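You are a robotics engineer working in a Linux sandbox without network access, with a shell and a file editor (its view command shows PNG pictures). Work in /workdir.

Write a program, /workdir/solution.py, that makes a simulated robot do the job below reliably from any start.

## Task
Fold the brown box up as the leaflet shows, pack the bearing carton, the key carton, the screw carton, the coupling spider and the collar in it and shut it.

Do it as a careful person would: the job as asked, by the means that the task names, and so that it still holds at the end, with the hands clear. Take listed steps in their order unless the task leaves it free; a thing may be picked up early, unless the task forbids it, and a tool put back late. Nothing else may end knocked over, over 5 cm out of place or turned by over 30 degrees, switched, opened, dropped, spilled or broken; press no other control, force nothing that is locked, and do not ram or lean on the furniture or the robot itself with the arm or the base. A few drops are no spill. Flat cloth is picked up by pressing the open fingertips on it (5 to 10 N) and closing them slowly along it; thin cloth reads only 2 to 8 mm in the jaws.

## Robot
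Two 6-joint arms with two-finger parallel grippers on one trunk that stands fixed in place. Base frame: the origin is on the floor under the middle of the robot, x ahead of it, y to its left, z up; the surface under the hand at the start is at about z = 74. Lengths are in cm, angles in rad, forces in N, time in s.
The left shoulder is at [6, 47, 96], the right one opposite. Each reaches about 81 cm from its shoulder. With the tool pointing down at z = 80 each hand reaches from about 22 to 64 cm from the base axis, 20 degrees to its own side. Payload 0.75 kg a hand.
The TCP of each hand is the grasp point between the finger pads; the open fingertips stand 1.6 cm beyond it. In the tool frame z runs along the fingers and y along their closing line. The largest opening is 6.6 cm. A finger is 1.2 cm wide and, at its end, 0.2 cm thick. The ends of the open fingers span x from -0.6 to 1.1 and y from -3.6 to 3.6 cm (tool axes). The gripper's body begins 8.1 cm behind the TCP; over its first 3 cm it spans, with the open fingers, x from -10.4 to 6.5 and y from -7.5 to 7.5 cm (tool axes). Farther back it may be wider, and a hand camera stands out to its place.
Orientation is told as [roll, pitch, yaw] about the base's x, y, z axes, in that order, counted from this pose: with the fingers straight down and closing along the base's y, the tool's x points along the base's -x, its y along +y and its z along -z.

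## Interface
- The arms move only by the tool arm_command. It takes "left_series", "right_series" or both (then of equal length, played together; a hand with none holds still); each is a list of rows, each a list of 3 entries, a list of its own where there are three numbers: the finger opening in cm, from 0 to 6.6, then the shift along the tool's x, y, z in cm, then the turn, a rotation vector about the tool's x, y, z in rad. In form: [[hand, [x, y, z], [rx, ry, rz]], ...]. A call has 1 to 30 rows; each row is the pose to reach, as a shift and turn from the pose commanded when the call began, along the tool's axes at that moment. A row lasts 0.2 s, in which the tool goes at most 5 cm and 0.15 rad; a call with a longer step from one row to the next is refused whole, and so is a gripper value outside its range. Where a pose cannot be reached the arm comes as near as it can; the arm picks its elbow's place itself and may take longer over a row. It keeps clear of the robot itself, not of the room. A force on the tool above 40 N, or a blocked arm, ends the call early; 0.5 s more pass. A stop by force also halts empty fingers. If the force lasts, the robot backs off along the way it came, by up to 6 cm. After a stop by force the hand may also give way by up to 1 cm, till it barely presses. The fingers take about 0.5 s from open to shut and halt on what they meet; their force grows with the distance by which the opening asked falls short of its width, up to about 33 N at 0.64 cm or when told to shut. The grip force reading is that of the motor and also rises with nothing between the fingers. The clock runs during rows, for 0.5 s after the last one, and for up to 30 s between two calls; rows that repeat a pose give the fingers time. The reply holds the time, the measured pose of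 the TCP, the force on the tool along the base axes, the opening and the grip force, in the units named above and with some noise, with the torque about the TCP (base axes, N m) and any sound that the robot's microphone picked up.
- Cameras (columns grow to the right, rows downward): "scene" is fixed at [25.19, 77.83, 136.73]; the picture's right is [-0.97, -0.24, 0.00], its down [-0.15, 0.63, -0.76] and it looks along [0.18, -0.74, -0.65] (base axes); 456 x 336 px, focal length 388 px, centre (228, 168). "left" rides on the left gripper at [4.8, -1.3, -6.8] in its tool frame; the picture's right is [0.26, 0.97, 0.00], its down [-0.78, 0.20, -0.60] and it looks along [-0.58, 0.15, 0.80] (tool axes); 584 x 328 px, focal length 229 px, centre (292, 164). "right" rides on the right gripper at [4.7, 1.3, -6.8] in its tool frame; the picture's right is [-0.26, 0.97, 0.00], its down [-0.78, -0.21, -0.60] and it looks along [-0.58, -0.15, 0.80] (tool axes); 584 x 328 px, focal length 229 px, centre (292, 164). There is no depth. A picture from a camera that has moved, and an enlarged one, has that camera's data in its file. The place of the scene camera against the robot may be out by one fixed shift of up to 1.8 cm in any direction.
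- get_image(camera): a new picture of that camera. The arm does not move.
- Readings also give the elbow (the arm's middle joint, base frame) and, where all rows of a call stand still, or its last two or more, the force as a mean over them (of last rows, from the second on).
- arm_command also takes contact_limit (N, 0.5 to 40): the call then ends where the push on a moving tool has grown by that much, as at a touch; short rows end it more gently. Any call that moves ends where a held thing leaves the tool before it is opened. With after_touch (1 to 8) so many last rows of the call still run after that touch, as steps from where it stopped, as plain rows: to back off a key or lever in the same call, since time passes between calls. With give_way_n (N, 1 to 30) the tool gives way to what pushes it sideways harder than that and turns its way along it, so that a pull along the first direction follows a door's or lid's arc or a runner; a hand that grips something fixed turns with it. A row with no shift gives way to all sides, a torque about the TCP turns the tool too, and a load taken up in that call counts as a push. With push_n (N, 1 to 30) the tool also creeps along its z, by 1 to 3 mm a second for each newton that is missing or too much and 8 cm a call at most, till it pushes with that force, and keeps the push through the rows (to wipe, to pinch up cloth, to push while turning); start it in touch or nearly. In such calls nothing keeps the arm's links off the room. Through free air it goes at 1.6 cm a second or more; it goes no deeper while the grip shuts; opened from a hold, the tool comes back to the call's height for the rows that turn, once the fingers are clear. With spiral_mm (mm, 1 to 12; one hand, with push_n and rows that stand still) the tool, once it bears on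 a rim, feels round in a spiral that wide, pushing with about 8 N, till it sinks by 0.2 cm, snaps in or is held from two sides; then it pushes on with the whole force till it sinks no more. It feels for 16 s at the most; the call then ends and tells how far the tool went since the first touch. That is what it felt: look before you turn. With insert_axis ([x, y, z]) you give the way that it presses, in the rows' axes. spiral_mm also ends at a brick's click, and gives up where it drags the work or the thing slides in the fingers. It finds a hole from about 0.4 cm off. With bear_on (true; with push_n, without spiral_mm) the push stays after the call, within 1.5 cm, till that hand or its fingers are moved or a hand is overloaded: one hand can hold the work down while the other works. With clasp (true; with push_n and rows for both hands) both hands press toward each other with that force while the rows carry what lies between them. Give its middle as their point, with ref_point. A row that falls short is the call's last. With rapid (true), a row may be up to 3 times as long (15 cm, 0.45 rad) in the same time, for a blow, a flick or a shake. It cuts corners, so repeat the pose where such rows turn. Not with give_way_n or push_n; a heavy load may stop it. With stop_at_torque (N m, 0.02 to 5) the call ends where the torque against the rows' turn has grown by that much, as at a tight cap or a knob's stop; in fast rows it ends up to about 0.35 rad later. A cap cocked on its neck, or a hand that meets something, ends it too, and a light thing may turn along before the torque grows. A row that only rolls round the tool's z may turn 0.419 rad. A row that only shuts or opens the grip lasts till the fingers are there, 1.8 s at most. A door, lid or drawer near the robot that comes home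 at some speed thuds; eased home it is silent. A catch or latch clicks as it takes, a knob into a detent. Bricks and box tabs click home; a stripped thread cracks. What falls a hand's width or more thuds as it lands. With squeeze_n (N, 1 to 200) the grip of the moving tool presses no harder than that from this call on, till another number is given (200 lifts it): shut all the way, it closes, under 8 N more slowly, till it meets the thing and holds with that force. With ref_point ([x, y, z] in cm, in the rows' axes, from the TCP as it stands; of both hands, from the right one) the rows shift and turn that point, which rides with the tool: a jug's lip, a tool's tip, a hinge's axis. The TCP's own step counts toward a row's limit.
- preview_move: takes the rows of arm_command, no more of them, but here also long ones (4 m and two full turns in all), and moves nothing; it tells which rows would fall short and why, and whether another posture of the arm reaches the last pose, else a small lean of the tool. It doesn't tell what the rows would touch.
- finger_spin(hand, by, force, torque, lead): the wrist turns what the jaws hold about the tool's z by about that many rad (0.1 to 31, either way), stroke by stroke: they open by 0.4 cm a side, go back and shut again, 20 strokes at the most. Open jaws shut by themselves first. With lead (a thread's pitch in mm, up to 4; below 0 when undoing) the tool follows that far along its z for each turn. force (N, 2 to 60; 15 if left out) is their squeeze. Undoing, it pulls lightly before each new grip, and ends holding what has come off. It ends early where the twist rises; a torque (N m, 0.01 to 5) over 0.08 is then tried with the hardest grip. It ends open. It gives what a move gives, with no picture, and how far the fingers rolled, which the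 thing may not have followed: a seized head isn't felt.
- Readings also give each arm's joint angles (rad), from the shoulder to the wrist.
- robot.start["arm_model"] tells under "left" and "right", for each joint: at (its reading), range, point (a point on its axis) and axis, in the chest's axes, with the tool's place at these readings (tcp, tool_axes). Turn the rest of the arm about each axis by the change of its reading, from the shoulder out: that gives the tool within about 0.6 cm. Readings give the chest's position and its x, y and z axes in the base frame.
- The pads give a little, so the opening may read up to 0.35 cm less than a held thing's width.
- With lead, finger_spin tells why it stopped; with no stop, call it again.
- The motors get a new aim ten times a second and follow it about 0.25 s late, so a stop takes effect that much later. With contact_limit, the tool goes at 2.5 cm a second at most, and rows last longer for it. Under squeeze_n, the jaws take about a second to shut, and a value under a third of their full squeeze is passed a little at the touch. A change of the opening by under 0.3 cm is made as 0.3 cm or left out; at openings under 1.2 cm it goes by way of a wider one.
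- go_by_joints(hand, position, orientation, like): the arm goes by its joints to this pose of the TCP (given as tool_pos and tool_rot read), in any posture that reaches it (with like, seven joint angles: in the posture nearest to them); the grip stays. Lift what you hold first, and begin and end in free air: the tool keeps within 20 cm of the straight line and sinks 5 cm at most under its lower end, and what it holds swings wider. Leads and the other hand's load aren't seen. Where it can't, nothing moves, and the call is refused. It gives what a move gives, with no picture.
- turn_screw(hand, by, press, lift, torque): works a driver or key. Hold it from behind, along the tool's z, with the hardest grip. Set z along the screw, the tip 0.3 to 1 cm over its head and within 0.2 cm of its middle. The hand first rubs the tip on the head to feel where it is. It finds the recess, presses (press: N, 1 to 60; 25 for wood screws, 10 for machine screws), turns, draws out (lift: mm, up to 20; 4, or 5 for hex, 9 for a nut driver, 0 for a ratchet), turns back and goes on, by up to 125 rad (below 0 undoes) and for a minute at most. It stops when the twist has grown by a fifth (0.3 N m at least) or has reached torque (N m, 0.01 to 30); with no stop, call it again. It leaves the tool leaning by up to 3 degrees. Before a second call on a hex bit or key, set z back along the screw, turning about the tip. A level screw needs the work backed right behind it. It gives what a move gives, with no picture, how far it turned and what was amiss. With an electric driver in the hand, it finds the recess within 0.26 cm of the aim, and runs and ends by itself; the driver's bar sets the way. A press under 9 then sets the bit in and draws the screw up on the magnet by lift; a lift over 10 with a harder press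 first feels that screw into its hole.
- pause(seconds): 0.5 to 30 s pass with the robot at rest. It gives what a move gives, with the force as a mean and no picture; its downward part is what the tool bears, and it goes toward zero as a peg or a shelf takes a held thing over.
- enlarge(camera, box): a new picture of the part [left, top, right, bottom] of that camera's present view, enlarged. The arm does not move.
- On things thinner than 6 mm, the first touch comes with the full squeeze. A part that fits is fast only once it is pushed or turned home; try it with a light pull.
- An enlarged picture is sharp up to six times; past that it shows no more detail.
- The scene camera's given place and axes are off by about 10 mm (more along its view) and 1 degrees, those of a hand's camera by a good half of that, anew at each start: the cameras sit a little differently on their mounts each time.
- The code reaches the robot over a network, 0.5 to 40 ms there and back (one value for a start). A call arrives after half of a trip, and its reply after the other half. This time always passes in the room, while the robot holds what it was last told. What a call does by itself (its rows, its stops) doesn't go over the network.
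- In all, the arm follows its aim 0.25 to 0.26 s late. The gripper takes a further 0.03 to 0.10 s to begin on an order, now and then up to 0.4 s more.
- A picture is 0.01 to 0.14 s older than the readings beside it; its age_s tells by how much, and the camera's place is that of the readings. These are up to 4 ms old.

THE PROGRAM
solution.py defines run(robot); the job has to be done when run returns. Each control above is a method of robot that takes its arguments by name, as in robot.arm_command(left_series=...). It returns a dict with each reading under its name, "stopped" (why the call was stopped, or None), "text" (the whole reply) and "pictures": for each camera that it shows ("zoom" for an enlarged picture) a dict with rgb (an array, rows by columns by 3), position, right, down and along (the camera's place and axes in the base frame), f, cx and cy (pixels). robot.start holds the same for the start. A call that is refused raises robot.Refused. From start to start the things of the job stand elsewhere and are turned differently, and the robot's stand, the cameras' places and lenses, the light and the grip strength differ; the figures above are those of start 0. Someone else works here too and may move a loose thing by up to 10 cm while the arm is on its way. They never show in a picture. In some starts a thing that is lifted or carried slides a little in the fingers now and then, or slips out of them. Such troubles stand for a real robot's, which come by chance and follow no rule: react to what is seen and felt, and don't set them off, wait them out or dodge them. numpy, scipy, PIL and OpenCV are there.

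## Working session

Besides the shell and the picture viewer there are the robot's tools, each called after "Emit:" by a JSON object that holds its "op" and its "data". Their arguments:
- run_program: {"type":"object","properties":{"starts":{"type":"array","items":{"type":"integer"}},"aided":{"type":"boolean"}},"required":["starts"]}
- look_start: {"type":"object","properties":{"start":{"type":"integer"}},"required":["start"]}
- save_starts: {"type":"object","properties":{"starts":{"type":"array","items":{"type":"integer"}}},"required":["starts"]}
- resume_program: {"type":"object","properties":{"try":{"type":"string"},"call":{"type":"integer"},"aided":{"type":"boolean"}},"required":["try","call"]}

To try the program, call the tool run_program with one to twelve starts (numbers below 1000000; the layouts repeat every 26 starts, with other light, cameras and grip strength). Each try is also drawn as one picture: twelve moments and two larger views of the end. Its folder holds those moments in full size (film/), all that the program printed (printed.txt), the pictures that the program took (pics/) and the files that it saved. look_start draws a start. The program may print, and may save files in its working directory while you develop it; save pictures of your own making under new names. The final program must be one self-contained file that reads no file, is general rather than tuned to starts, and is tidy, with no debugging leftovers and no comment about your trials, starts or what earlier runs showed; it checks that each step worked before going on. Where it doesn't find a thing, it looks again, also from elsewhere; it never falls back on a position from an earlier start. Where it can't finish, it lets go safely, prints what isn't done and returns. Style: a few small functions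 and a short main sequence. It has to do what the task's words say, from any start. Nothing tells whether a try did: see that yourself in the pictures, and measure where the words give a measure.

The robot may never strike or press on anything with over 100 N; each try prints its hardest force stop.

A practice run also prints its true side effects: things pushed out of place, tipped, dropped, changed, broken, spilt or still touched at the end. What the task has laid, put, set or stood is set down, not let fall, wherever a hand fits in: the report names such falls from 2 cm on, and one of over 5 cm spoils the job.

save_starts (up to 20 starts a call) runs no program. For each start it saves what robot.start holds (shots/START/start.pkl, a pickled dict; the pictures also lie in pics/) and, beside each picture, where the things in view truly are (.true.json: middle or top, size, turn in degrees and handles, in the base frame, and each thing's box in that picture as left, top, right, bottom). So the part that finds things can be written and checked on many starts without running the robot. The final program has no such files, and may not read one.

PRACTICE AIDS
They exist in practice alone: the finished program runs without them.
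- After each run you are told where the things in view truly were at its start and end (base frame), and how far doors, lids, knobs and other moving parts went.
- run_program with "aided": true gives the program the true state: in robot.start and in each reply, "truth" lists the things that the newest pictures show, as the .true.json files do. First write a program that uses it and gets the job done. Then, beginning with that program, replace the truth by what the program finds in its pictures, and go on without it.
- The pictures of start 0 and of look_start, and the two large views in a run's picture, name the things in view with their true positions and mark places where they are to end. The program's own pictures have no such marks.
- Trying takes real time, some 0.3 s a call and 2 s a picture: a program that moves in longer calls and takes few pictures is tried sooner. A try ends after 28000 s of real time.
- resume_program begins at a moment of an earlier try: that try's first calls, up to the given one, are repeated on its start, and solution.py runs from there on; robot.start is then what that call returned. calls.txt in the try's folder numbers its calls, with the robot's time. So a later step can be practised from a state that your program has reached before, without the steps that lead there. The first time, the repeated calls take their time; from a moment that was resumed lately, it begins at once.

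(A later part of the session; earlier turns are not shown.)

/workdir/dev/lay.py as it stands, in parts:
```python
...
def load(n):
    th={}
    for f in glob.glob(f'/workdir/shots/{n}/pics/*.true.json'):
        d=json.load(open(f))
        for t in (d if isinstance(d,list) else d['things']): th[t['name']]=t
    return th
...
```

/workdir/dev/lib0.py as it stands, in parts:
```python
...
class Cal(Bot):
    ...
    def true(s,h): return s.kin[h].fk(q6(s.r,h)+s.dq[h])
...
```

```bash
cd /workdir && ./o "" 320 | grep -v "g0 $"
```

```text
['clock: 659.4']
['clock: 660.8']
['clock: 662.1']
['clock: 663.5']
{'inner wall': 107.8, 'wall top': 69.8, 'front wall': 89.7, 'near front ear': 89.6, 'lid': -0.3, 'back wall': 0.5, 'far front ear': 90.4, 'far wing': 0.3, 'far back ear': 88.6, 'flap': 0.0, 'near wing': 0.3, 'far side': 90.0, 'near side': 90.0, 'near back ear': 88.4}
CHECKPOINT seat 314
322 drag r e[-0.3 -0.1 -0.2] F[1 2 10] w6.61 g0 iw=62 wt=52 fw=50 @37.5 -8.6 0.7
331 drag r e[-0.4 0.3 -0.2] F[2 5 12] w6.61 g0 @37.8 -9.6 0.7
341 pick_up l e[0.5 0.2 -0.0] F[9 -4 -1] w6.61 g1 @37.7 -9.9 0.3
   edge at [3.93 0.01] trim 0.11
   lift 0.02
349 pick_up l e[-0.1 0.3 0.0] F[-3 6 28] w6.10 g13 
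350 pick_up l e[-0.1 0.3 -0.0] F[11 -2 22] w6.08 g14 fwg=3
351 pick_up l e[-0.3 0.4 -0.4] F[8 -3 16] w3.86 g0 fwg=12 @37.6 -9.8 1.3
352 pick_up l e[-0.2 0.1 -0.1] F[-6 4 2] w6.61 g0 @37.3 -9.9 1.0
   edge at [4.11 0.03] trim 0.18
   lift 0.14
370 pick_up l e[0.3 -0.0 0.0] F[0 6 24] w6.30 g14 
371 pick_up l e[0.3 -0.0 -0.0] F[-4 9 22] w6.27 g13 flap=2
383 drag r e[-0.3 0.1 -0.2] F[-5 -4 17] w6.55 g0 @38.1 -9.8 0.7
393 pick_up l e[-0.2 -0.0 0.0] F[-4 4 3] w6.61 g0 @38.3 -10.0 -0.7
   edge at [3.62 0.03] trim 0.19
   lift 0.17
402 pick_up l e[0.3 0.0 0.0] F[-7 4 24] w6.50 g14 
403 pick_up l e[0.4 0.0 -0.0] F[-7 4 22] w6.47 g15 nwg=2
CHECKPOINT picked 407
414 pin r e[0.1 0.1 -0.1] F[0 -2 26] w0.00 g20 @38.3 -9.7 -1.6
419 swing l e[-0.1 0.1 -0.4] F[13 -5 -5] w6.61 g1 fwg=29
420 swing l e[0.4 0.4 -0.0] F[12 -3 -1] w4.65 g2 fwg=71 @38.6 -9.5 0.0
421 swing l e[0.6 0.5 -0.1] F[5 -1 8] w2.58 g2 fwg=150
   tip [-2.18  1.08] 153.643262224075 fwg=164
423 swing l e[-0.1 0.0 -0.3] F[-1 1 -2] w6.58 g0 fwg=97
{'inner wall': 62.3, 'wall top': 51.6, 'front wall': 49.4, 'near front ear': 88.5, 'lid': 0.1, 'back wall': -0.1, 'far front ear': 88.1, 'far wing': 97.3, 'far back ear': 88.3, 'flap': 0.7, 'near wing': 0.8, 'far side': 89.9, 'near side': 89.9, 'near back ear': 88.0}
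   tip [-2.75  0.61] 167.38396416556208 
{'inner wall': 62.3, 'wall top': 51.6, 'front wall': 49.4, 'near front ear': 88.5, 'lid': 0.1, 'back wall': -0.1, 'far front ear': 88.1, 'far wing': 97.2, 'far back ear': 88.2, 'flap': 0.7, 'near wing': 1.0, 'far side': 89.9, 'near side': 89.9, 'near back ear': 88.0}
440 swing l e[0.1 0.7 -0.4] F[-2 7 -6] w6.61 g0 flap=13
441 swing l e[0.3 -0.8 1.1] F[1 -0 6] w4.54 g0 flap=92 @38.4 -9.7 -1.1
442 swing l e[-0.4 0.0 -0.8] F[-4 2 2] w2.55 g0 flap=45
   tip [-2.61  0.39] 171.60159605940015 
{'inner wall': 62.3, 'wall top': 51.6, 'front wall': 49.4, 'near front ear': 88.5, 'lid': 0.1, 'back wall': -0.1, 'far front ear': 88.1, 'far wing': 97.2, 'far back ear': 88.2, 'flap': 44.8, 'near wing': 1.0, 'far side': 89.9, 'near side': 89.9, 'near back ear': 88.0}
CHECKPOINT wings 449
```

```bash
cd /workdir && ./o "" 120 | head -14; ./o "" 120 | tail -22; python - <<'E'
import pickle,json
L=pickle.load(open('/workdir/runs/052_start17/log.pkl','rb'))
for l in L[:22]: print(l[0],l[1],l[3]['front wall'],l[3]['wall top'],l[3]['inner wall'])
d=json.load(open([f for f in __import__('glob').glob('/workdir/shots/17/pics/*scene*.true.json')][0]))
d=d if isinstance(d,list) else d.get('things',d)
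for t in d:
    if any(k in t['name'] for k in('inner','wall top','front wall')) or t['name']=='brown box': print(t)
E
```

```text
304 s_seat r e[0.1 -0.0 0.1] F[2 1 3] w5.04 g0 
305 s_seat r e[0.1 -0.0 0.1] F[0 1 3] w5.04 g0 
['clock: 659.4']
306 s_seat r e[0.1 -0.0 0.0] F[3 2 15] w5.01 g0 
['clock: 660.8']
307 s_seat r e[0.1 -0.0 0.0] F[1 -1 22] w5.01 g0 
['clock: 662.1']
308 s_seat r e[0.1 -0.0 -0.0] F[0 -1 31] w5.01 g0 
['clock: 663.5']
{'inner wall': 107.8, 'wall top': 69.8, 'front wall': 89.7, 'near front ear': 89.6, 'lid': -0.3, 'back wall': 0.5, 'far 
CHECKPOINT seat 314
322 drag r e[-0.3 -0.1 -0.2] F[1 2 10] w6.61 g0 iw=62 wt=52 fw=50 @37.5 -8.6 0.7
331 drag r e[-0.4 0.3 -0.2] F[2 5 12] w6.61 g0 @37.8 -9.6 0.7
341 pick_up l e[0.5 0.2 -0.0] F[9 -4 -1] w6.61 g1 @37.7 -9.9 0.3
405 pick_up l e[0.1 -0.1 0.1] F[4 -3 -3] w6.61 g0 
CHECKPOINT picked 407
414 pin r e[0.1 0.1 -0.1] F[0 -2 26] w0.00 g20 @38.3 -9.7 -1.6
419 swing l e[-0.1 0.1 -0.4] F[13 -5 -5] w6.61 g1 fwg=29
420 swing l e[0.4 0.4 -0.0] F[12 -3 -1] w4.65 g2 fwg=71 @38.6 -9.5 0.0
421 swing l e[0.6 0.5 -0.1] F[5 -1 8] w2.58 g2 fwg=150
   tip [-2.18  1.08] 153.643262224075 fwg=164
423 swing l e[-0.1 0.0 -0.3] F[-1 1 -2] w6.58 g0 fwg=97
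{'inner wall': 62.3, 'wall top': 51.6, 'front wall': 49.4, 'near front ear': 88.5, 'lid': 0.1, 'back wall': -0.1, 'far f
429 swing l e[0.9 -0.1 0.5] F[-1 -0 -4] w6.58 g0 
430 swing l e[0.8 -0.0 0.5] F[-1 0 -1] w4.56 g0 
431 swing l e[-0.1 0.4 -0.6] F[-4 2 1] w2.44 g0 
   tip [-2.75  0.61] 167.38396416556208 
433 swing l e[-0.0 0.0 0.1] F[0 2 -4] w6.61 g0 
{'inner wall': 62.3, 'wall top': 51.6, 'front wall': 49.4, 'near front ear': 88.5, 'lid': 0.1, 'back wall': -0.1, 'far f
440 swing l e[0.1 0.7 -0.4] F[-2 7 -6] w6.61 g0 flap=13
441 swing l e[0.3 -0.8 1.1] F[1 -0 6] w4.54 g0 flap=92 @38.4 -9.7 -1.1
442 swing l e[-0.4 0.0 -0.8] F[-4 2 2] w2.55 g0 flap=45
   tip [-2.61  0.39] 171.60159605940015 
444 swing l e[0.0 0.0 -0.1] F[-0 0 -3] w6.61 g0 
{'inner wall': 62.3, 'wall top': 51.6, 'front wall': 49.4, 'near front ear': 88.5, 'lid': 0.1, 'back wall': -0.1, 'far f
CHECKPOINT wings 449
302 hover 89.8 69.7 108.3
304 s_seat 89.8 69.7 108.2
305 s_seat 89.8 69.7 108.2
306 s_seat 89.7 69.9 107.9
307 s_seat 89.7 70.0 107.7
308 s_seat 89.7 70.1 107.6
309 rise 89.7 69.8 107.8
311 park 89.7 69.8 107.8
312 rise 89.7 51.9 63.1
313 park 51.5 51.9 63.1
314 park 51.5 51.9 63.1
315 hover 51.5 51.9 63.1
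317 land 51.5 51.9 63.1
318 land 51.5 51.9 63.1
319 bear_on_both 51.5 51.9 63.1
320 bear_on_both 51.5 51.9 63.1
321 bear_on_both 51.5 51.9 63.1
322 drag 49.8 51.7 62.5
323 rise 49.8 51.7 62.5
324 hover 49.8 51.7 62.5
326 land 49.8 51.7 62.5
327 land 49.8 51.7 62.5
{'name': 'brown box', 'centre': [34.8, 2.0, 74.1], 'size': [16.3, 17.3, 0.3], 'yaw': 2.0, 'tilt': 0, 'foot_top_z': [74.0, 74.3], 'box': [216, 172, 289, 222]}
{'name': 'brown box inner wall', 'centre': [35.5, -14.5, 74.1], 'handles': [[35.5, -16.0, 74.1]], 'moves': 'turns', 'axis': [-1.0, -0.04, 0.0], 'pivot': [35.4, -12.1, 74.1], 'now': 0.0, 'shut_open': [90.0, 0.0], 'box': [234, 154, 289, 167]}
{'name': 'brown box wall top', 'centre': [35.4, -11.8, 74.1], 'moves': 'turns', 'axis': [-1.0, -0.04, 0.0], 'pivot': [35.3, -11.4, 74.1], 'now': -0.0, 'shut_open': [90.0, 0.0], 'box': [234, 162, 289, 168]}
{'name': 'brown box front wall', 'centre': [35.2, -9.0, 74.1], 'moves': 'turns', 'axis': [-1.0, -0.04, 0.0], 'pivot': [35.1, -6.6, 74.1], 'now': -0.0, 'shut_open': [90.0, 0.0], 'box': [229, 163, 290, 178]}
```

```bash
cd /workdir && ls . src dev runs | head -120 && wc -l src/*.py dev/*.py
```

```text
.:
dev
o
pics
runs
shots
solution.py
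src
start0
view

dev:
an.py
cl.py
e1.py
e2.py
e3.py
e4.py
e5.py
e6.py
e7.py
e8.py
e9.py
geo.py
h.py
kin.py
lay.py
lib0.py
mk.py
mock.py
show.py
t0.py
t1.py
t2.py
t3.py

runs:
003_start2
004_start2
005_start9
006_start17
006_start3
006_start9
007_start17
008_start17
009_start17
010_start17
011_start17
012_start17
013_start17
014_start17
015_start17
016_start17
017_start17
018_start17
019_start17
020_start17
021_start17
022_start17
023_start17
024_start17
025_start17
026_start17
027_start17
028_start17
029_start17
030_start17
031_start17
032_start17
032_start2
032_start8
033_start17
034_start17
035_start17
036_start17
037_start17
038_start17
039_start17
040_start17
041_start17
042_start17
043_start17
044_start17
045_start17
046_start17
047_start17
048_start17
049_start17
050_start17
051_start17
052_start17

src:
10_arms.py
20_box.py
35_hold.py
40_crease.py
50_walls.py
  266 src/10_arms.py
   70 src/20_box.py
   55 src/35_hold.py
   86 src/40_crease.py
   80 src/50_walls.py
   68 dev/an.py
   16 dev/cl.py
   17 dev/e1.py
   15 dev/e2.py
   12 dev/e3.py
   21 dev/e4.py
   28 dev/e5.py
   27 dev/e6.py
   44 dev/e7.py
   24 dev/e8.py
   50 dev/e9.py
   58 dev/geo.py
   65 dev/h.py
   16 dev/kin.py
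   24 dev/lay.py
  205 dev/lib0.py
    9 dev/mk.py
   37 dev/mock.py
   12 dev/show.py
   24 dev/t0.py
   28 dev/t1.py
   58 dev/t2.py
   19 dev/t3.py
 1434 total
```

```bash
cd /workdir && cat src/10_arms.py src/20_box.py
```

```text
"""Folds a roll-end mailer from its flat blank, packs five parts in it and shuts it.

Lengths are in cm and forces in N. Joint angles are in rad; folds and leans are in degrees.
"""
import re
from collections import namedtuple

import cv2
import numpy as np
from scipy import ndimage
from scipy.optimize import least_squares
from scipy.spatial import cKDTree
from scipy.spatial.transform import Rotation

TABLE = 74.0
OPEN = 6.6
UP = np.array([0.0, 0.0, 1.0])
NO_PUSH = np.zeros(3)


class Failed(Exception):
    """A step did not work."""


class Blocked(Failed):
    """A move was stopped or cannot be reached."""


def sin(degrees):
    return np.sin(np.radians(degrees))


def cos(degrees):
    return np.cos(np.radians(degrees))


def bearing(vector):
    return np.degrees(np.arctan2(vector[1], vector[0]))


def unit(vector):
    return np.asarray(vector, float) / np.linalg.norm(vector)


def turn(vector):
    return cv2.Rodrigues(np.asarray(vector, float))[0]


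def turn_vector(matrix):
    return Rotation.from_matrix(matrix).as_rotvec()


def about_y(angle):
    return turn([0, angle, 0])


def about_z(angle):
    return turn([0, 0, angle])


# ---------------------------------------------------------------------------------------- arms

UPPER_ARM, ELBOW_BEND, FOREARM, HAND = 30.585, 0.196, 30.0, 19.97
FINGERTIP = np.array([0.35, 0.0, 1.6])
JOINT_MIN = np.array([-3.05, -1.81, 0.27, -2.95, 0.1, -3.0])
JOINT_MAX = np.array([3.05, 1.19, 3.1, 2.95, 2.1, 3.0])
JOINT_SAG = np.array([0, 18.5, 8.7, 0, 0, 0]) / 1000
JOINT_FRICTION = np.array([3, 10.5, 6.5, 2, 2, 4.5]) / 1000
JOINT_STIFFNESS = np.array([130, 200, 210, 45, 100, 30]) * 100.0

# The point between the fingertips, the tool's axes, the opening and the force to exert.
Pose = namedtuple('Pose', 'tip axes width push', defaults=[NO_PUSH])


def shifted(pose, shift):
    return Pose(pose.tip + shift, pose.axes, pose.width)


def lowest(pose):
    """The height of the lowest corner of the fingertips."""
    return pose.tip[2] - np.abs(pose.axes[2, :2]) @ [0.45, pose.width / 2]


class Arm:
    """Kinematics of one arm, its calibration and what it was last told."""

    def __init__(self, name, reading):
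        self.name = name
        self.side = 1 if name == 'left' else -1
        self.shoulder = np.array([6.0, 47.0 * self.side, 96.0])
        self.offsets = np.zeros(6)
        self.mount = np.zeros(6)
        self.trim = 0.0
        self.read(reading)
        self.take_stock()

    def read(self, reading):
        self.posture = list(reading[self.name + '_joint angles'])
        self.width = reading[self.name + '_width']
        self.grip = reading[self.name + '_finger_force']
        self.force = np.array(reading[self.name + '_ft_force'])
        self.torque = np.array(reading[self.name + '_wrist_torque'])
        axes = Rotation.from_euler('xyz', reading[self.name + '_tool_rot']).as_matrix()
        tcp, axes = np.array(reading[self.name + '_tool_pos']), axes * [-1, 1, -1]
        self.reported = tcp, axes
        self.encoders = self.joints(Pose(tcp + axes @ FINGERTIP, axes, self.width))

    def take_stock(self):
        """Goes on from the measured pose, as the robot does at the start and after a stop."""
        self.told = self.reported
        self.aim = self.pose()
        self.slack = np.zeros(6)

    def chain(self, q):
        """The TCP, the tool's axes, and a point and an axis for each joint."""
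        waist = about_z(q[0])
        fore = waist @ about_y(q[1] + q[2])
        rolled = fore @ about_z(q[3])
        axes = rolled @ about_y(q[4]) @ about_z(q[5])
        elbow = self.shoulder + UPPER_ARM * (waist @ about_y(q[1] + ELBOW_BEND))[:, 2]
        wrist = elbow + FOREARM * fore[:, 2]
        points = np.array([self.shoulder, self.shoulder, elbow, wrist, wrist, wrist])
        lines = np.array([UP, waist[:, 1], waist[:, 1], fore[:, 2], rolled[:, 1], axes[:, 2]])
        return wrist + HAND * axes[:, 2], axes, points, lines

    def pose_at(self, q, width):
        tcp, axes = self.chain(q)[:2]
        return Pose(tcp + axes @ FINGERTIP, axes, width)

    def pose(self):
        return shifted(self.pose_at(self.encoders + self.offsets, self.width), -self.trim * UP)

    def joints(self, pose):
        wrist = pose.tip - pose.axes @ (FINGERTIP + HAND * UP) - self.shoulder
        span = (wrist @ wrist - UPPER_ARM ** 2 - FOREARM ** 2) / (2 * UPPER_ARM * FOREARM)
        elbow = np.arccos(np.clip(span, -1, 1))
        lift = (np.arctan2(np.hypot(*wrist[:2]), wrist[2])
                - np.arctan2(FOREARM * np.sin(elbow), UPPER_ARM + FOREARM * np.cos(elbow)))
        waist = np.arctan2(wrist[1], wrist[0])
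        rest = (about_z(waist) @ about_y(lift + elbow)).T @ pose.axes
        return np.array([waist, lift - ELBOW_BEND, elbow + ELBOW_BEND,
                         np.arctan2(rest[1, 2], rest[0, 2]), np.arccos(np.clip(rest[2, 2], -1, 1)),
                         np.arctan2(rest[2, 1], -rest[2, 0])])

    def reaches(self, pose, margin=0.0):
        q = self.joints(pose) - self.offsets
        bent = q[2] + self.offsets[2] > JOINT_MIN[2]
        return bent and (q > JOINT_MIN + margin).all() and (q < JOINT_MAX - margin).all()

    def straight(self, poses, step, swing):
        """Small steps along straight lines through the poses."""
        steps, a = [], self.aim
        for b in poses:
            twist = turn_vector(a.axes.T @ b.axes)
            count = int(max(np.linalg.norm(b.tip - a.tip) / step, np.linalg.norm(twist) / swing,
                            np.linalg.norm(b.push - a.push) / 4)) + 1
            for t in np.arange(1, count + 1) / count:
                steps.append(Pose(a.tip + t * (b.tip - a.tip), a.axes @ turn(t * twist),
                                  a.width + t * (b.width - a.width), a.push + t * (b.push - a.push)))
            a = b
        return steps

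    def by_joints(self, pose):
        """Small steps to the pose along a straight line of the joint angles."""
        a, b = self.joints(self.aim), self.joints(pose)
        count = int(max(np.abs(b - a).max() / 0.1, np.linalg.norm(pose.tip - self.aim.tip) / 3)) + 1
        return [self.pose_at(a + t * (b - a), pose.width) for t in np.arange(1, count + 1) / count]

    def orders(self, steps):
        """What to tell the robot for these steps, allowing for offsets, friction and give."""
        orders, (tcp, axes), before = [], self.told, self.joints(self.aim)
        for pose in steps:
            q = self.joints(pose)
            self.slack = np.clip(self.slack + (q - before) / 0.004, -1, 1)
            points, lines = self.chain(q)[2:]
            give = np.cross(lines, pose.tip - points) @ pose.push / JOINT_STIFFNESS
            goal = self.chain(q - self.offsets - JOINT_SAG + JOINT_FRICTION * self.slack + give)
            goal = goal[0] + self.trim * UP, goal[1]
            shift, twist = goal[0] - tcp, turn_vector(axes.T @ goal[1])
            count = int(max(np.linalg.norm(shift) / 4.9, np.linalg.norm(twist) / 0.148)) + 1
            orders += [(tcp + t * shift, axes @ turn(t * twist), float(np.clip(pose.width, 0, OPEN)))
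                       for t in np.arange(1, count + 1) / count]
            tcp, axes, before, self.aim = goal[0], goal[1], q, pose
        return orders

    def rows(self, orders):
        tcp, axes = self.told
        self.told = orders[-1][:2]
        return [[width, (axes.T @ (p - tcp)).tolist(), turn_vector(axes.T @ r).tolist()]
                for p, r, width in orders]


class Rig:
    """Both arms, moved by poses of their fingertips."""

    def __init__(self, robot):
        self.robot = robot
        self.arms = [Arm(name, robot.start) for name in ('left', 'right')]
        self.heard = ''

    def take(self, reading):
        for arm in self.arms:
            arm.read(reading)
        self.heard += reading['text']

    def play(self, paths, wait=1, **options):
        self.heard = ''
        orders = {arm: arm.orders(steps) for arm, steps in paths.items()}
        count, done = max(map(len, orders.values())) + wait, 0
        for series in orders.values():
            series += series[-1:] * (count - len(series))
        while done < count:
            rows = {arm.name + '_series': arm.rows(series[done:done + 30])
                    for arm, series in orders.items()}
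            reply = self.robot.arm_command(**rows, **options)
            self.take(reply)
            let_slip = re.search(r'row (\d+).*left the tool', reply['text'])
            if let_slip and len(paths) == 1:
                arm, = paths
                arm.told = arm.reported
                done += max(int(let_slip[1]) - 1, 1)
            elif reply['stopped'] or 'out of reach' in reply['text']:
                for arm in paths:
                    arm.take_stock()
                raise Blocked(reply['stopped'] or 'a pose was out of reach')
            else:
                done += 30

    def move(self, arm, *poses, step=2.0, swing=0.08, **options):
        """Takes one hand through the poses along straight lines."""
        steps = arm.straight(poses, step, swing)
        if not all(map(arm.reaches, poses)):
            raise Blocked(f'the {arm.name} hand cannot reach that far')
        self.play({arm: steps}, **options)

    def travel(self, goals):
        """Takes the hands through free air."""
        if not all(arm.reaches(pose) for arm, pose in goals.items()):
            raise Blocked('a hand cannot reach that far')
        self.play({arm: arm.by_joints(pose) for arm, pose in goals.items()})

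    def restate(self, arm):
        """Tells the present pose outright, since the robot's sum of many small rows drifts."""
        tcp, axes = arm.told
        angles = Rotation.from_matrix(axes * [-1, 1, -1]).as_euler('xyz')
        self.take(self.robot.go_by_joints(hand=arm.name, position=tcp.tolist(),
                                          orientation=angles.tolist(), like=arm.posture))

    def rise(self, arm, height):
        """Lifts the fingertips to at least this height above the table."""
        missing = TABLE + height - arm.aim.tip[2]
        if missing > 0.5:
            self.move(arm, shifted(arm.aim, missing * UP), step=3.0)

    def hover(self, arm, pose, height=9.0):
        """Brings the hand over a pose, at this height above the table."""
        self.rise(arm, height)
        self.travel({arm: shifted(pose, (TABLE + height - pose.tip[2]) * UP)})
        self.restate(arm)

    def land(self, arm, pose):
        """Sets a fingertip down gently and learns from the touch how high the hand truly is."""
        self.move(arm, shifted(pose, 1.2 * UP), wait=0)
        self.move(arm, shifted(pose, 0), pose._replace(push=-8 * UP), step=0.41)
        arm.trim += np.clip(lowest(arm.pose()) - lowest(pose), -0.5, 0.5)


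# ----------------------------------------------------------------------------------------- box

CARD = 0.3
Panel = namedtuple('Panel', 'parent pivot axis outline')


def both_halves(half):
    return half + [(-u, v) for u, v in half[::-1]]


def cutting_plan():
    """The flat blank. u runs away from the robot, v from the floor's middle toward the lid."""
    plan = {
        'floor': Panel(None, (0, 0), (0, 0), both_halves([(8.18, -8.65), (8.18, 8.65)])),
        'front wall': Panel('floor', (0, -8.65), (-1, 0), both_halves([(8.3, -13.46), (8.3, -8.65)])),
        'wall top': Panel('front wall', (0, -13.46), (-1, 0),
                          both_halves([(7.93, -14.12), (7.93, -13.46)])),
        'inner wall': Panel('wall top', (0, -14.12), (-1, 0), both_halves(
            [(2.72, -18.5), (2.95, -18.8), (6.0, -18.8), (6.27, -18.5), (7.56, -18.5), (7.93, -14.12)])),
        'back wall': Panel('floor', (0, 8.65), (1, 0), both_halves([(8.18, 8.65), (8.18, 13.45)])),
        'lid': Panel('back wall', (0, 13.45), (1, 0), both_halves([(7.82, 13.45), (7.82, 29.75)])),
        'flap': Panel('lid', (0, 29.75), (1, 0), both_halves([(7.3, 29.75), (6.1, 33.72)])),
    }
    paired = {
        'side': ('floor', (8.15, 0), (0, -1), [(8.15, -8.32), (13, -8.32), (13, 8.32), (8.15, 8.32)]),
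        'front ear': ('{} side', (0, -8.32), (-1, 0),
                      [(8.54, -8.32), (8.54, -14.13), (11.8, -14.13), (12.8, -12.13), (12.8, -8.32)]),
        'back ear': ('{} side', (0, 8.32), (1, 0),
                     [(12.8, 8.32), (12.8, 11.88), (11.8, 13.85), (8.55, 13.85), (8.55, 8.32)]),
        'wing': ('lid', (7.7, 0), (0, -1), [(7.7, 14.08), (8.6, 14.3), (9.25, 14.7), (10.18, 15.66),
                                            (10.97, 16.9), (11.8, 18.47), (11.8, 27.55), (7.7, 29.1)]),
    }
    for where, s in (('far', 1), ('near', -1)):
        for name, (parent, pivot, axis, outline) in paired.items():
            plan[f'{where} {name}'] = Panel(parent.format(where), (s * pivot[0], pivot[1]),
                                            (axis[0], s * axis[1]), [(s * u, v) for u, v in outline[::s]])
    return plan


PANELS = cutting_plan()


class Box:
    """Where the box lies and how far each panel is folded.

    The lid may point to either side; v is mirrored with it, so one plan serves for both.
    """

    def __init__(self, place, lid_side):
        self.place = np.array(place, float)
        self.lid_side = lid_side
        self.folds = dict.fromkeys(PANELS, 0.0)

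    @property
    def axes(self):
        return about_z(np.radians(self.place[2])) * [1, self.lid_side, 1]

    def to_base(self, points):
        return np.asarray(points, float) @ self.axes.T + [*self.place[:2], TABLE]

    def from_base(self, points):
        return (points - self.to_base([0, 0, 0])) @ self.axes

    def pose(self, tip, fingers, camera, width, push=NO_PUSH):
        """A pose given in the box's axes: where the fingers point, and the camera's side."""
        z = self.axes @ unit(fingers)
        y = unit(np.cross(z, self.axes @ camera))
        return Pose(self.to_base(tip), np.c_[np.cross(y, z), y, z], width, self.axes @ push)
```

```bash
cd /workdir && cat src/35_hold.py src/40_crease.py src/50_walls.py
```

```text
# ------------------------------------------------------------------------------------- holding

def bear_on_both(rig, arm, pose_for):
    """Feels for the roll at which both fingertips of the pressing hand touch.

    pose_for(lift) has one fingertip raised by that much; the lift found is returned.
    """
    low, high = pose_for(-0.35), pose_for(0.35)
    raised = np.sign(high.axes[2, 1] - low.axes[2, 1])

    def height():
        pose = arm.pose()
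        return pose.tip[2] + raised * OPEN / 2 * pose.axes[2, 1]

    rig.land(arm, low)
    rig.move(arm, low)
    ground = height()
    rig.move(arm, high)
    lift = 0.35
    for _ in range(4):
        gap = height() - ground
        if gap < 0.04:
            break
        lift = max(lift - gap, -0.35)
        rig.move(arm, pose_for(lift))
    return lift


def pressing(box, spot, lean, camera, lift, force):
    """Both open fingertips on the flat card, side by side along u, leaning toward v."""
    pose = box.pose([*spot, CARD], [lift / OPEN, sin(lean), -cos(lean)], [0, camera, 0], OPEN,
                    -force * UP)
    return pose._replace(tip=pose.tip + 0.45 * np.sign(pose.axes[2, 0]) * pose.axes[:, 0])


def hold(rig, box, arm, spot, lean, camera, force=16.0):
    rig.hover(arm, pressing(box, spot, lean, camera, 0, 0))
    return bear_on_both(rig, arm, lambda lift: pressing(box, spot, lean, camera, lift, force))


def pin(rig, box, arm, spot, lean, camera):
    pose = pressing(box, spot, lean, camera, 0, 18)._replace(width=0)
    rig.hover(arm, pose)
    rig.land(arm, pose)
    rig.move(arm, pose)


def drag(rig, box, arm, goal, spot, lean, camera):
    lift = hold(rig, box, arm, spot, lean, camera, 15)
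    a, b = (pressing(at, spot, lean, camera, lift, 12) for at in (box, Box(goal, box.lid_side)))
    push = a.push + 7 * unit(b.tip - a.tip)
    rig.move(arm, a._replace(push=push), b._replace(push=push), b, step=1.0, swing=0.04)
    box.place = np.array(goal, float)
    rig.rise(arm, 9)

# ------------------------------------------------------------------------------------ creasing

class Crease:
    """Works one panel with the hand open across its hinge, while the other hand pins the box.

    Points and forces are (outward from the hinge, up from the table).
    """

    def __init__(self, rig, box, arm, hinge, outward, length, camera, tilt=12.0):
        self.rig, self.box, self.arm, self.length, self.tilt = rig, box, arm, length, tilt
        self.hinge, self.camera = np.array([*hinge, 0.0]), np.array([*camera, 0.0])
        self.plane = np.array([[*outward, 0.0], UP])

    def outside(self, fold, radius):
        """A point on the panel's outer face."""
        return (radius * np.array([cos(fold), sin(fold)])
                + CARD / 2 * np.array([sin(fold), 1 - cos(fold)]))

    def pose(self, point, roll, width=OPEN, push=(0, 0)):
        """The outer fingertip is at the point, and the hand is rolled in over the hinge."""
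        across, square = np.array([[cos(roll), sin(roll)], [sin(roll), -cos(roll)]]) @ self.plane
        fingers = cos(self.tilt) * square - sin(self.tilt) * self.camera
        camera = cos(self.tilt) * self.camera + sin(self.tilt) * square
        tip = self.hinge + point @ self.plane - width / 2 * across - 0.45 * np.sign(self.tilt) * camera
        return self.box.pose(tip, fingers, camera, width, push @ self.plane)

    def outer_tip(self):
        pose = self.arm.pose()
        tips = pose.tip + 0.45 * np.sign(self.tilt) * pose.axes[:, 0] + np.outer([-0.5, 0.5], pose.width * pose.axes[:, 1])
        return max((self.box.from_base(tips) - self.hinge) @ self.plane.T, key=lambda tip: tip[0])

    def pick_up(self):
        """Slides a fingertip up to the edge of the flat panel, pinches it and rolls it up a little."""
        rig, arm, length = self.rig, self.arm, self.length

        def standing(lift, gap=0.0, push=(-4, -19)):
            return self.pose((length + gap, max(lift, 0)), bearing([OPEN, lift - CARD]), OPEN, push)

        def pinching(fold):
            span = self.outside(fold, length) + [OPEN - length, lift - CARD]
            pose = self.pose(self.outside(fold, length), bearing(span), np.linalg.norm(span), (-7, -19))
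            return pose._replace(width=length)

        rig.hover(arm, standing(-0.4, 0.7))
        rig.land(arm, standing(-0.4, 0.7))
        rig.move(arm, standing(-0.4, 0.7, (0, -1)), standing(-0.4, -0.7, (0, -1)), step=0.3)
        print('   edge at', self.outer_tip(), 'trim', round(arm.trim, 2))
        self.hinge += (self.outer_tip()[0] - length) * self.plane[0]
        rig.move(arm, standing(-0.3))
        ground = self.outer_tip()[1]
        rig.robot.verbose = False
        for lift in np.arange(-0.2, 0.6, 0.08):
            rig.move(arm, standing(lift), wait=0)
            gap = self.outer_tip()[1] - ground
            if gap > 0.03:
                break
        lift -= gap
        print('   lift', round(lift, 2)); rig.robot.verbose = not MOCK
        rig.move(arm, standing(lift))
        rig.move(arm, pinching(0), squeeze_n=15, wait=3)
        rig.move(arm, pinching(3), swing=0.008, wait=0)
        rig.move(arm, *map(pinching, range(6, 49, 3)), wait=8)
        rig.move(arm, self.pose((length + 0.7, 2.0), 10), squeeze_n=200)

    def swing(self, most, force, lean=4):
        """Takes the raised edge on the finger's face, swings the panel over and lets it set."""
        rig, arm, radius = self.rig, self.arm, self.length - 1.1

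        def pose(fold, force=5.0):
            edge, depth = self.outside(fold, self.length), np.interp(fold, [14, 45], [0.9, 1.1])
            roll, width = np.interp(fold, [40, 130], [-4, -lean]), np.interp(fold, [60, 120], [OPEN, 2.5])
            if fold < 80:
                return self.pose(edge - depth * np.array([cos(80), sin(80)]), roll, width, (-force, 0))
            return self.pose(self.outside(fold, radius), roll, width, (-force * sin(fold), force * cos(fold)))

        start = self.pose((self.length + 0.7, 0), -4)
        rig.hover(arm, start)
        rig.land(arm, start)
        rig.move(arm, shifted(start, 0.1 * UP), *map(pose, np.linspace(12, 40, 8)))
        rig.move(arm, *map(pose, np.linspace(45, 90, 8)))
        rig.move(arm, *map(pose, np.linspace(95, most, 8)), pose(most, force))
        rig.robot.pause(seconds=10)
        print('   tip', self.outer_tip(), bearing(self.outer_tip()), rig.robot.news())
        rig.move(arm, *[pose(fold, 0) for fold in np.linspace(most, 80, 6)], self.pose((2, 9), -4), wait=0)


# --------------------------------------------------------------------------------------- walls

def leaning(arm, tip, camera, width, least=0.0):
    """The most upright pose that reaches this point, leaning away from the shoulder."""
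    away = unit((tip - arm.shoulder) * [1, 1, 0])
    for lean in np.arange(least, 45, 2.0):
        z = sin(lean) * away - cos(lean) * UP
        y = unit(np.cross(z, camera))
        pose = Pose(tip, np.c_[np.cross(y, z), y, z], width)
        if arm.reaches(pose, 0.1):
            break
    return pose


def turn_ear(rig, box, arm, where, end):
    """Takes an ear between the fingers and turns it in, far enough to spring back square."""
    s, start = (1 if where == 'far' else -1), box.folds[f'{where} {end} ear']
    along = np.array([0, 1 if end == 'back' else -1, 0])

    def astride(fold, side, width, camera):
        rising, inward = np.array([s * cos(side), 0, sin(side)]), np.array([-s * sin(side), 0, cos(side)])
        ear = cos(fold) * along + sin(fold) * inward
        tip = [8.15 * s, 0, -0.6] + 8.32 * along + 3.5 * rising + 4.2 * ear
        return box.pose(tip, -UP, camera * ear, width)

    def path(camera):
        turning = [astride(fold, 88, 0, camera) for fold in np.linspace(max(start, 0), 154, 16)]
        return [astride(start, box.folds[where + ' side'], 4.5, camera)._replace(axes=turning[0].axes),
                *turning]

    camera = min((1, -1), key=lambda c: max(abs(arm.joints(pose)[5]) for pose in path(c)))
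    first, shut, *poses = path(camera)
    rig.hover(arm, first)
    rig.move(arm, first, shut._replace(width=2), shut, step=1.5, squeeze_n=20, wait=3)
    rig.move(arm, *poses, swing=0.1, wait=20)
    rig.move(arm, *[astride(fold, 87, 2.5 * (fold < 125), camera) for fold in range(145, 84, -15)],
             swing=0.14, wait=0, squeeze_n=200)
    rig.rise(arm, 9)


def at_front(box, v, z, roll, width, finger, push=NO_PUSH):
    """The hand rolled toward the front wall, with its inner (1) or outer (-1) fingertip at v, z."""
    across = np.array([0, cos(roll), sin(roll)])
    return box.pose([0, v, z] - finger * width / 2 * across, [0, sin(roll), -cos(roll)], [-1, 0, 0], width, push)


def raise_front(rig, box, arm):
    """Slides one finger under the lifted edge and swings the front wall up on it."""
    path = [(-20.0, 0.15), (-18.0, 0.15), (-16.5, 1.8)]
    path += [(-8.65 - 7.3 * cos(angle), 7.3 * sin(angle)) for angle in range(25, 106, 10)]
    poses = [at_front(box, v, z, 45, OPEN, -1) for v, z in path]
    rig.hover(arm, poses[0], 12)
    rig.land(arm, shifted(poses[0], -0.05 * UP))
    for i in range(0, 12, 3):
        rig.move(arm, *poses[i:i + 3], step=1.0)
    rig.move(arm, at_front(box, -13, 6.5, 45, OPEN, -1), at_front(box, -22, 6.5, 45, OPEN, -1))


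def roll_front(rig, box, arm):
    """Rolls the inner wall over the ears and pinches it to the front wall."""
    def rolling(fold):
        top, radius = min(0.7 * fold, 75), np.interp(fold, [90, 150], [2.0, 3.9])
        v = -8.65 + 0.66 * sin(top) + radius * sin(fold) - 0.15 * cos(fold)
        z = 4.96 + 0.66 * cos(top) + radius * cos(fold) + 0.15 * sin(fold)
        roll = np.interp(fold, [30, 140], [45, 0])
        push = 6 * np.array([0, max(cos(fold), 0), -sin(fold)])
        return at_front(box, v, z, roll, 3.5 if fold < 80 else (v + 8.7) / cos(roll), 1, push)

    poses = [at_front(box, -8.65 - 7 * cos(angle), 7 * sin(angle), 45, 3.2, 1) for angle in range(38, 89, 10)]
    rig.move(arm, at_front(box, -18, 5, 45, 3.2, 1))
    rig.move(arm, *poses, step=1.0)
    rig.move(arm, *map(rolling, range(0, 151, 15)))
    for roll in (0, 0, 4, 8, 12, 16, 8, 0):
        rig.move(arm, at_front(box, -8.1, 1.9, roll, 0, 1), wait=2)
        if roll in (16, 4): rig.robot.get_image(camera=arm.name)
    rig.move(arm, at_front(box, -8.1, 1.9, 0, 3, 0), wait=4)
    rig.rise(arm, 12)
    rig.robot.get_image(camera=arm.name)
    print(rig.robot.true)
```

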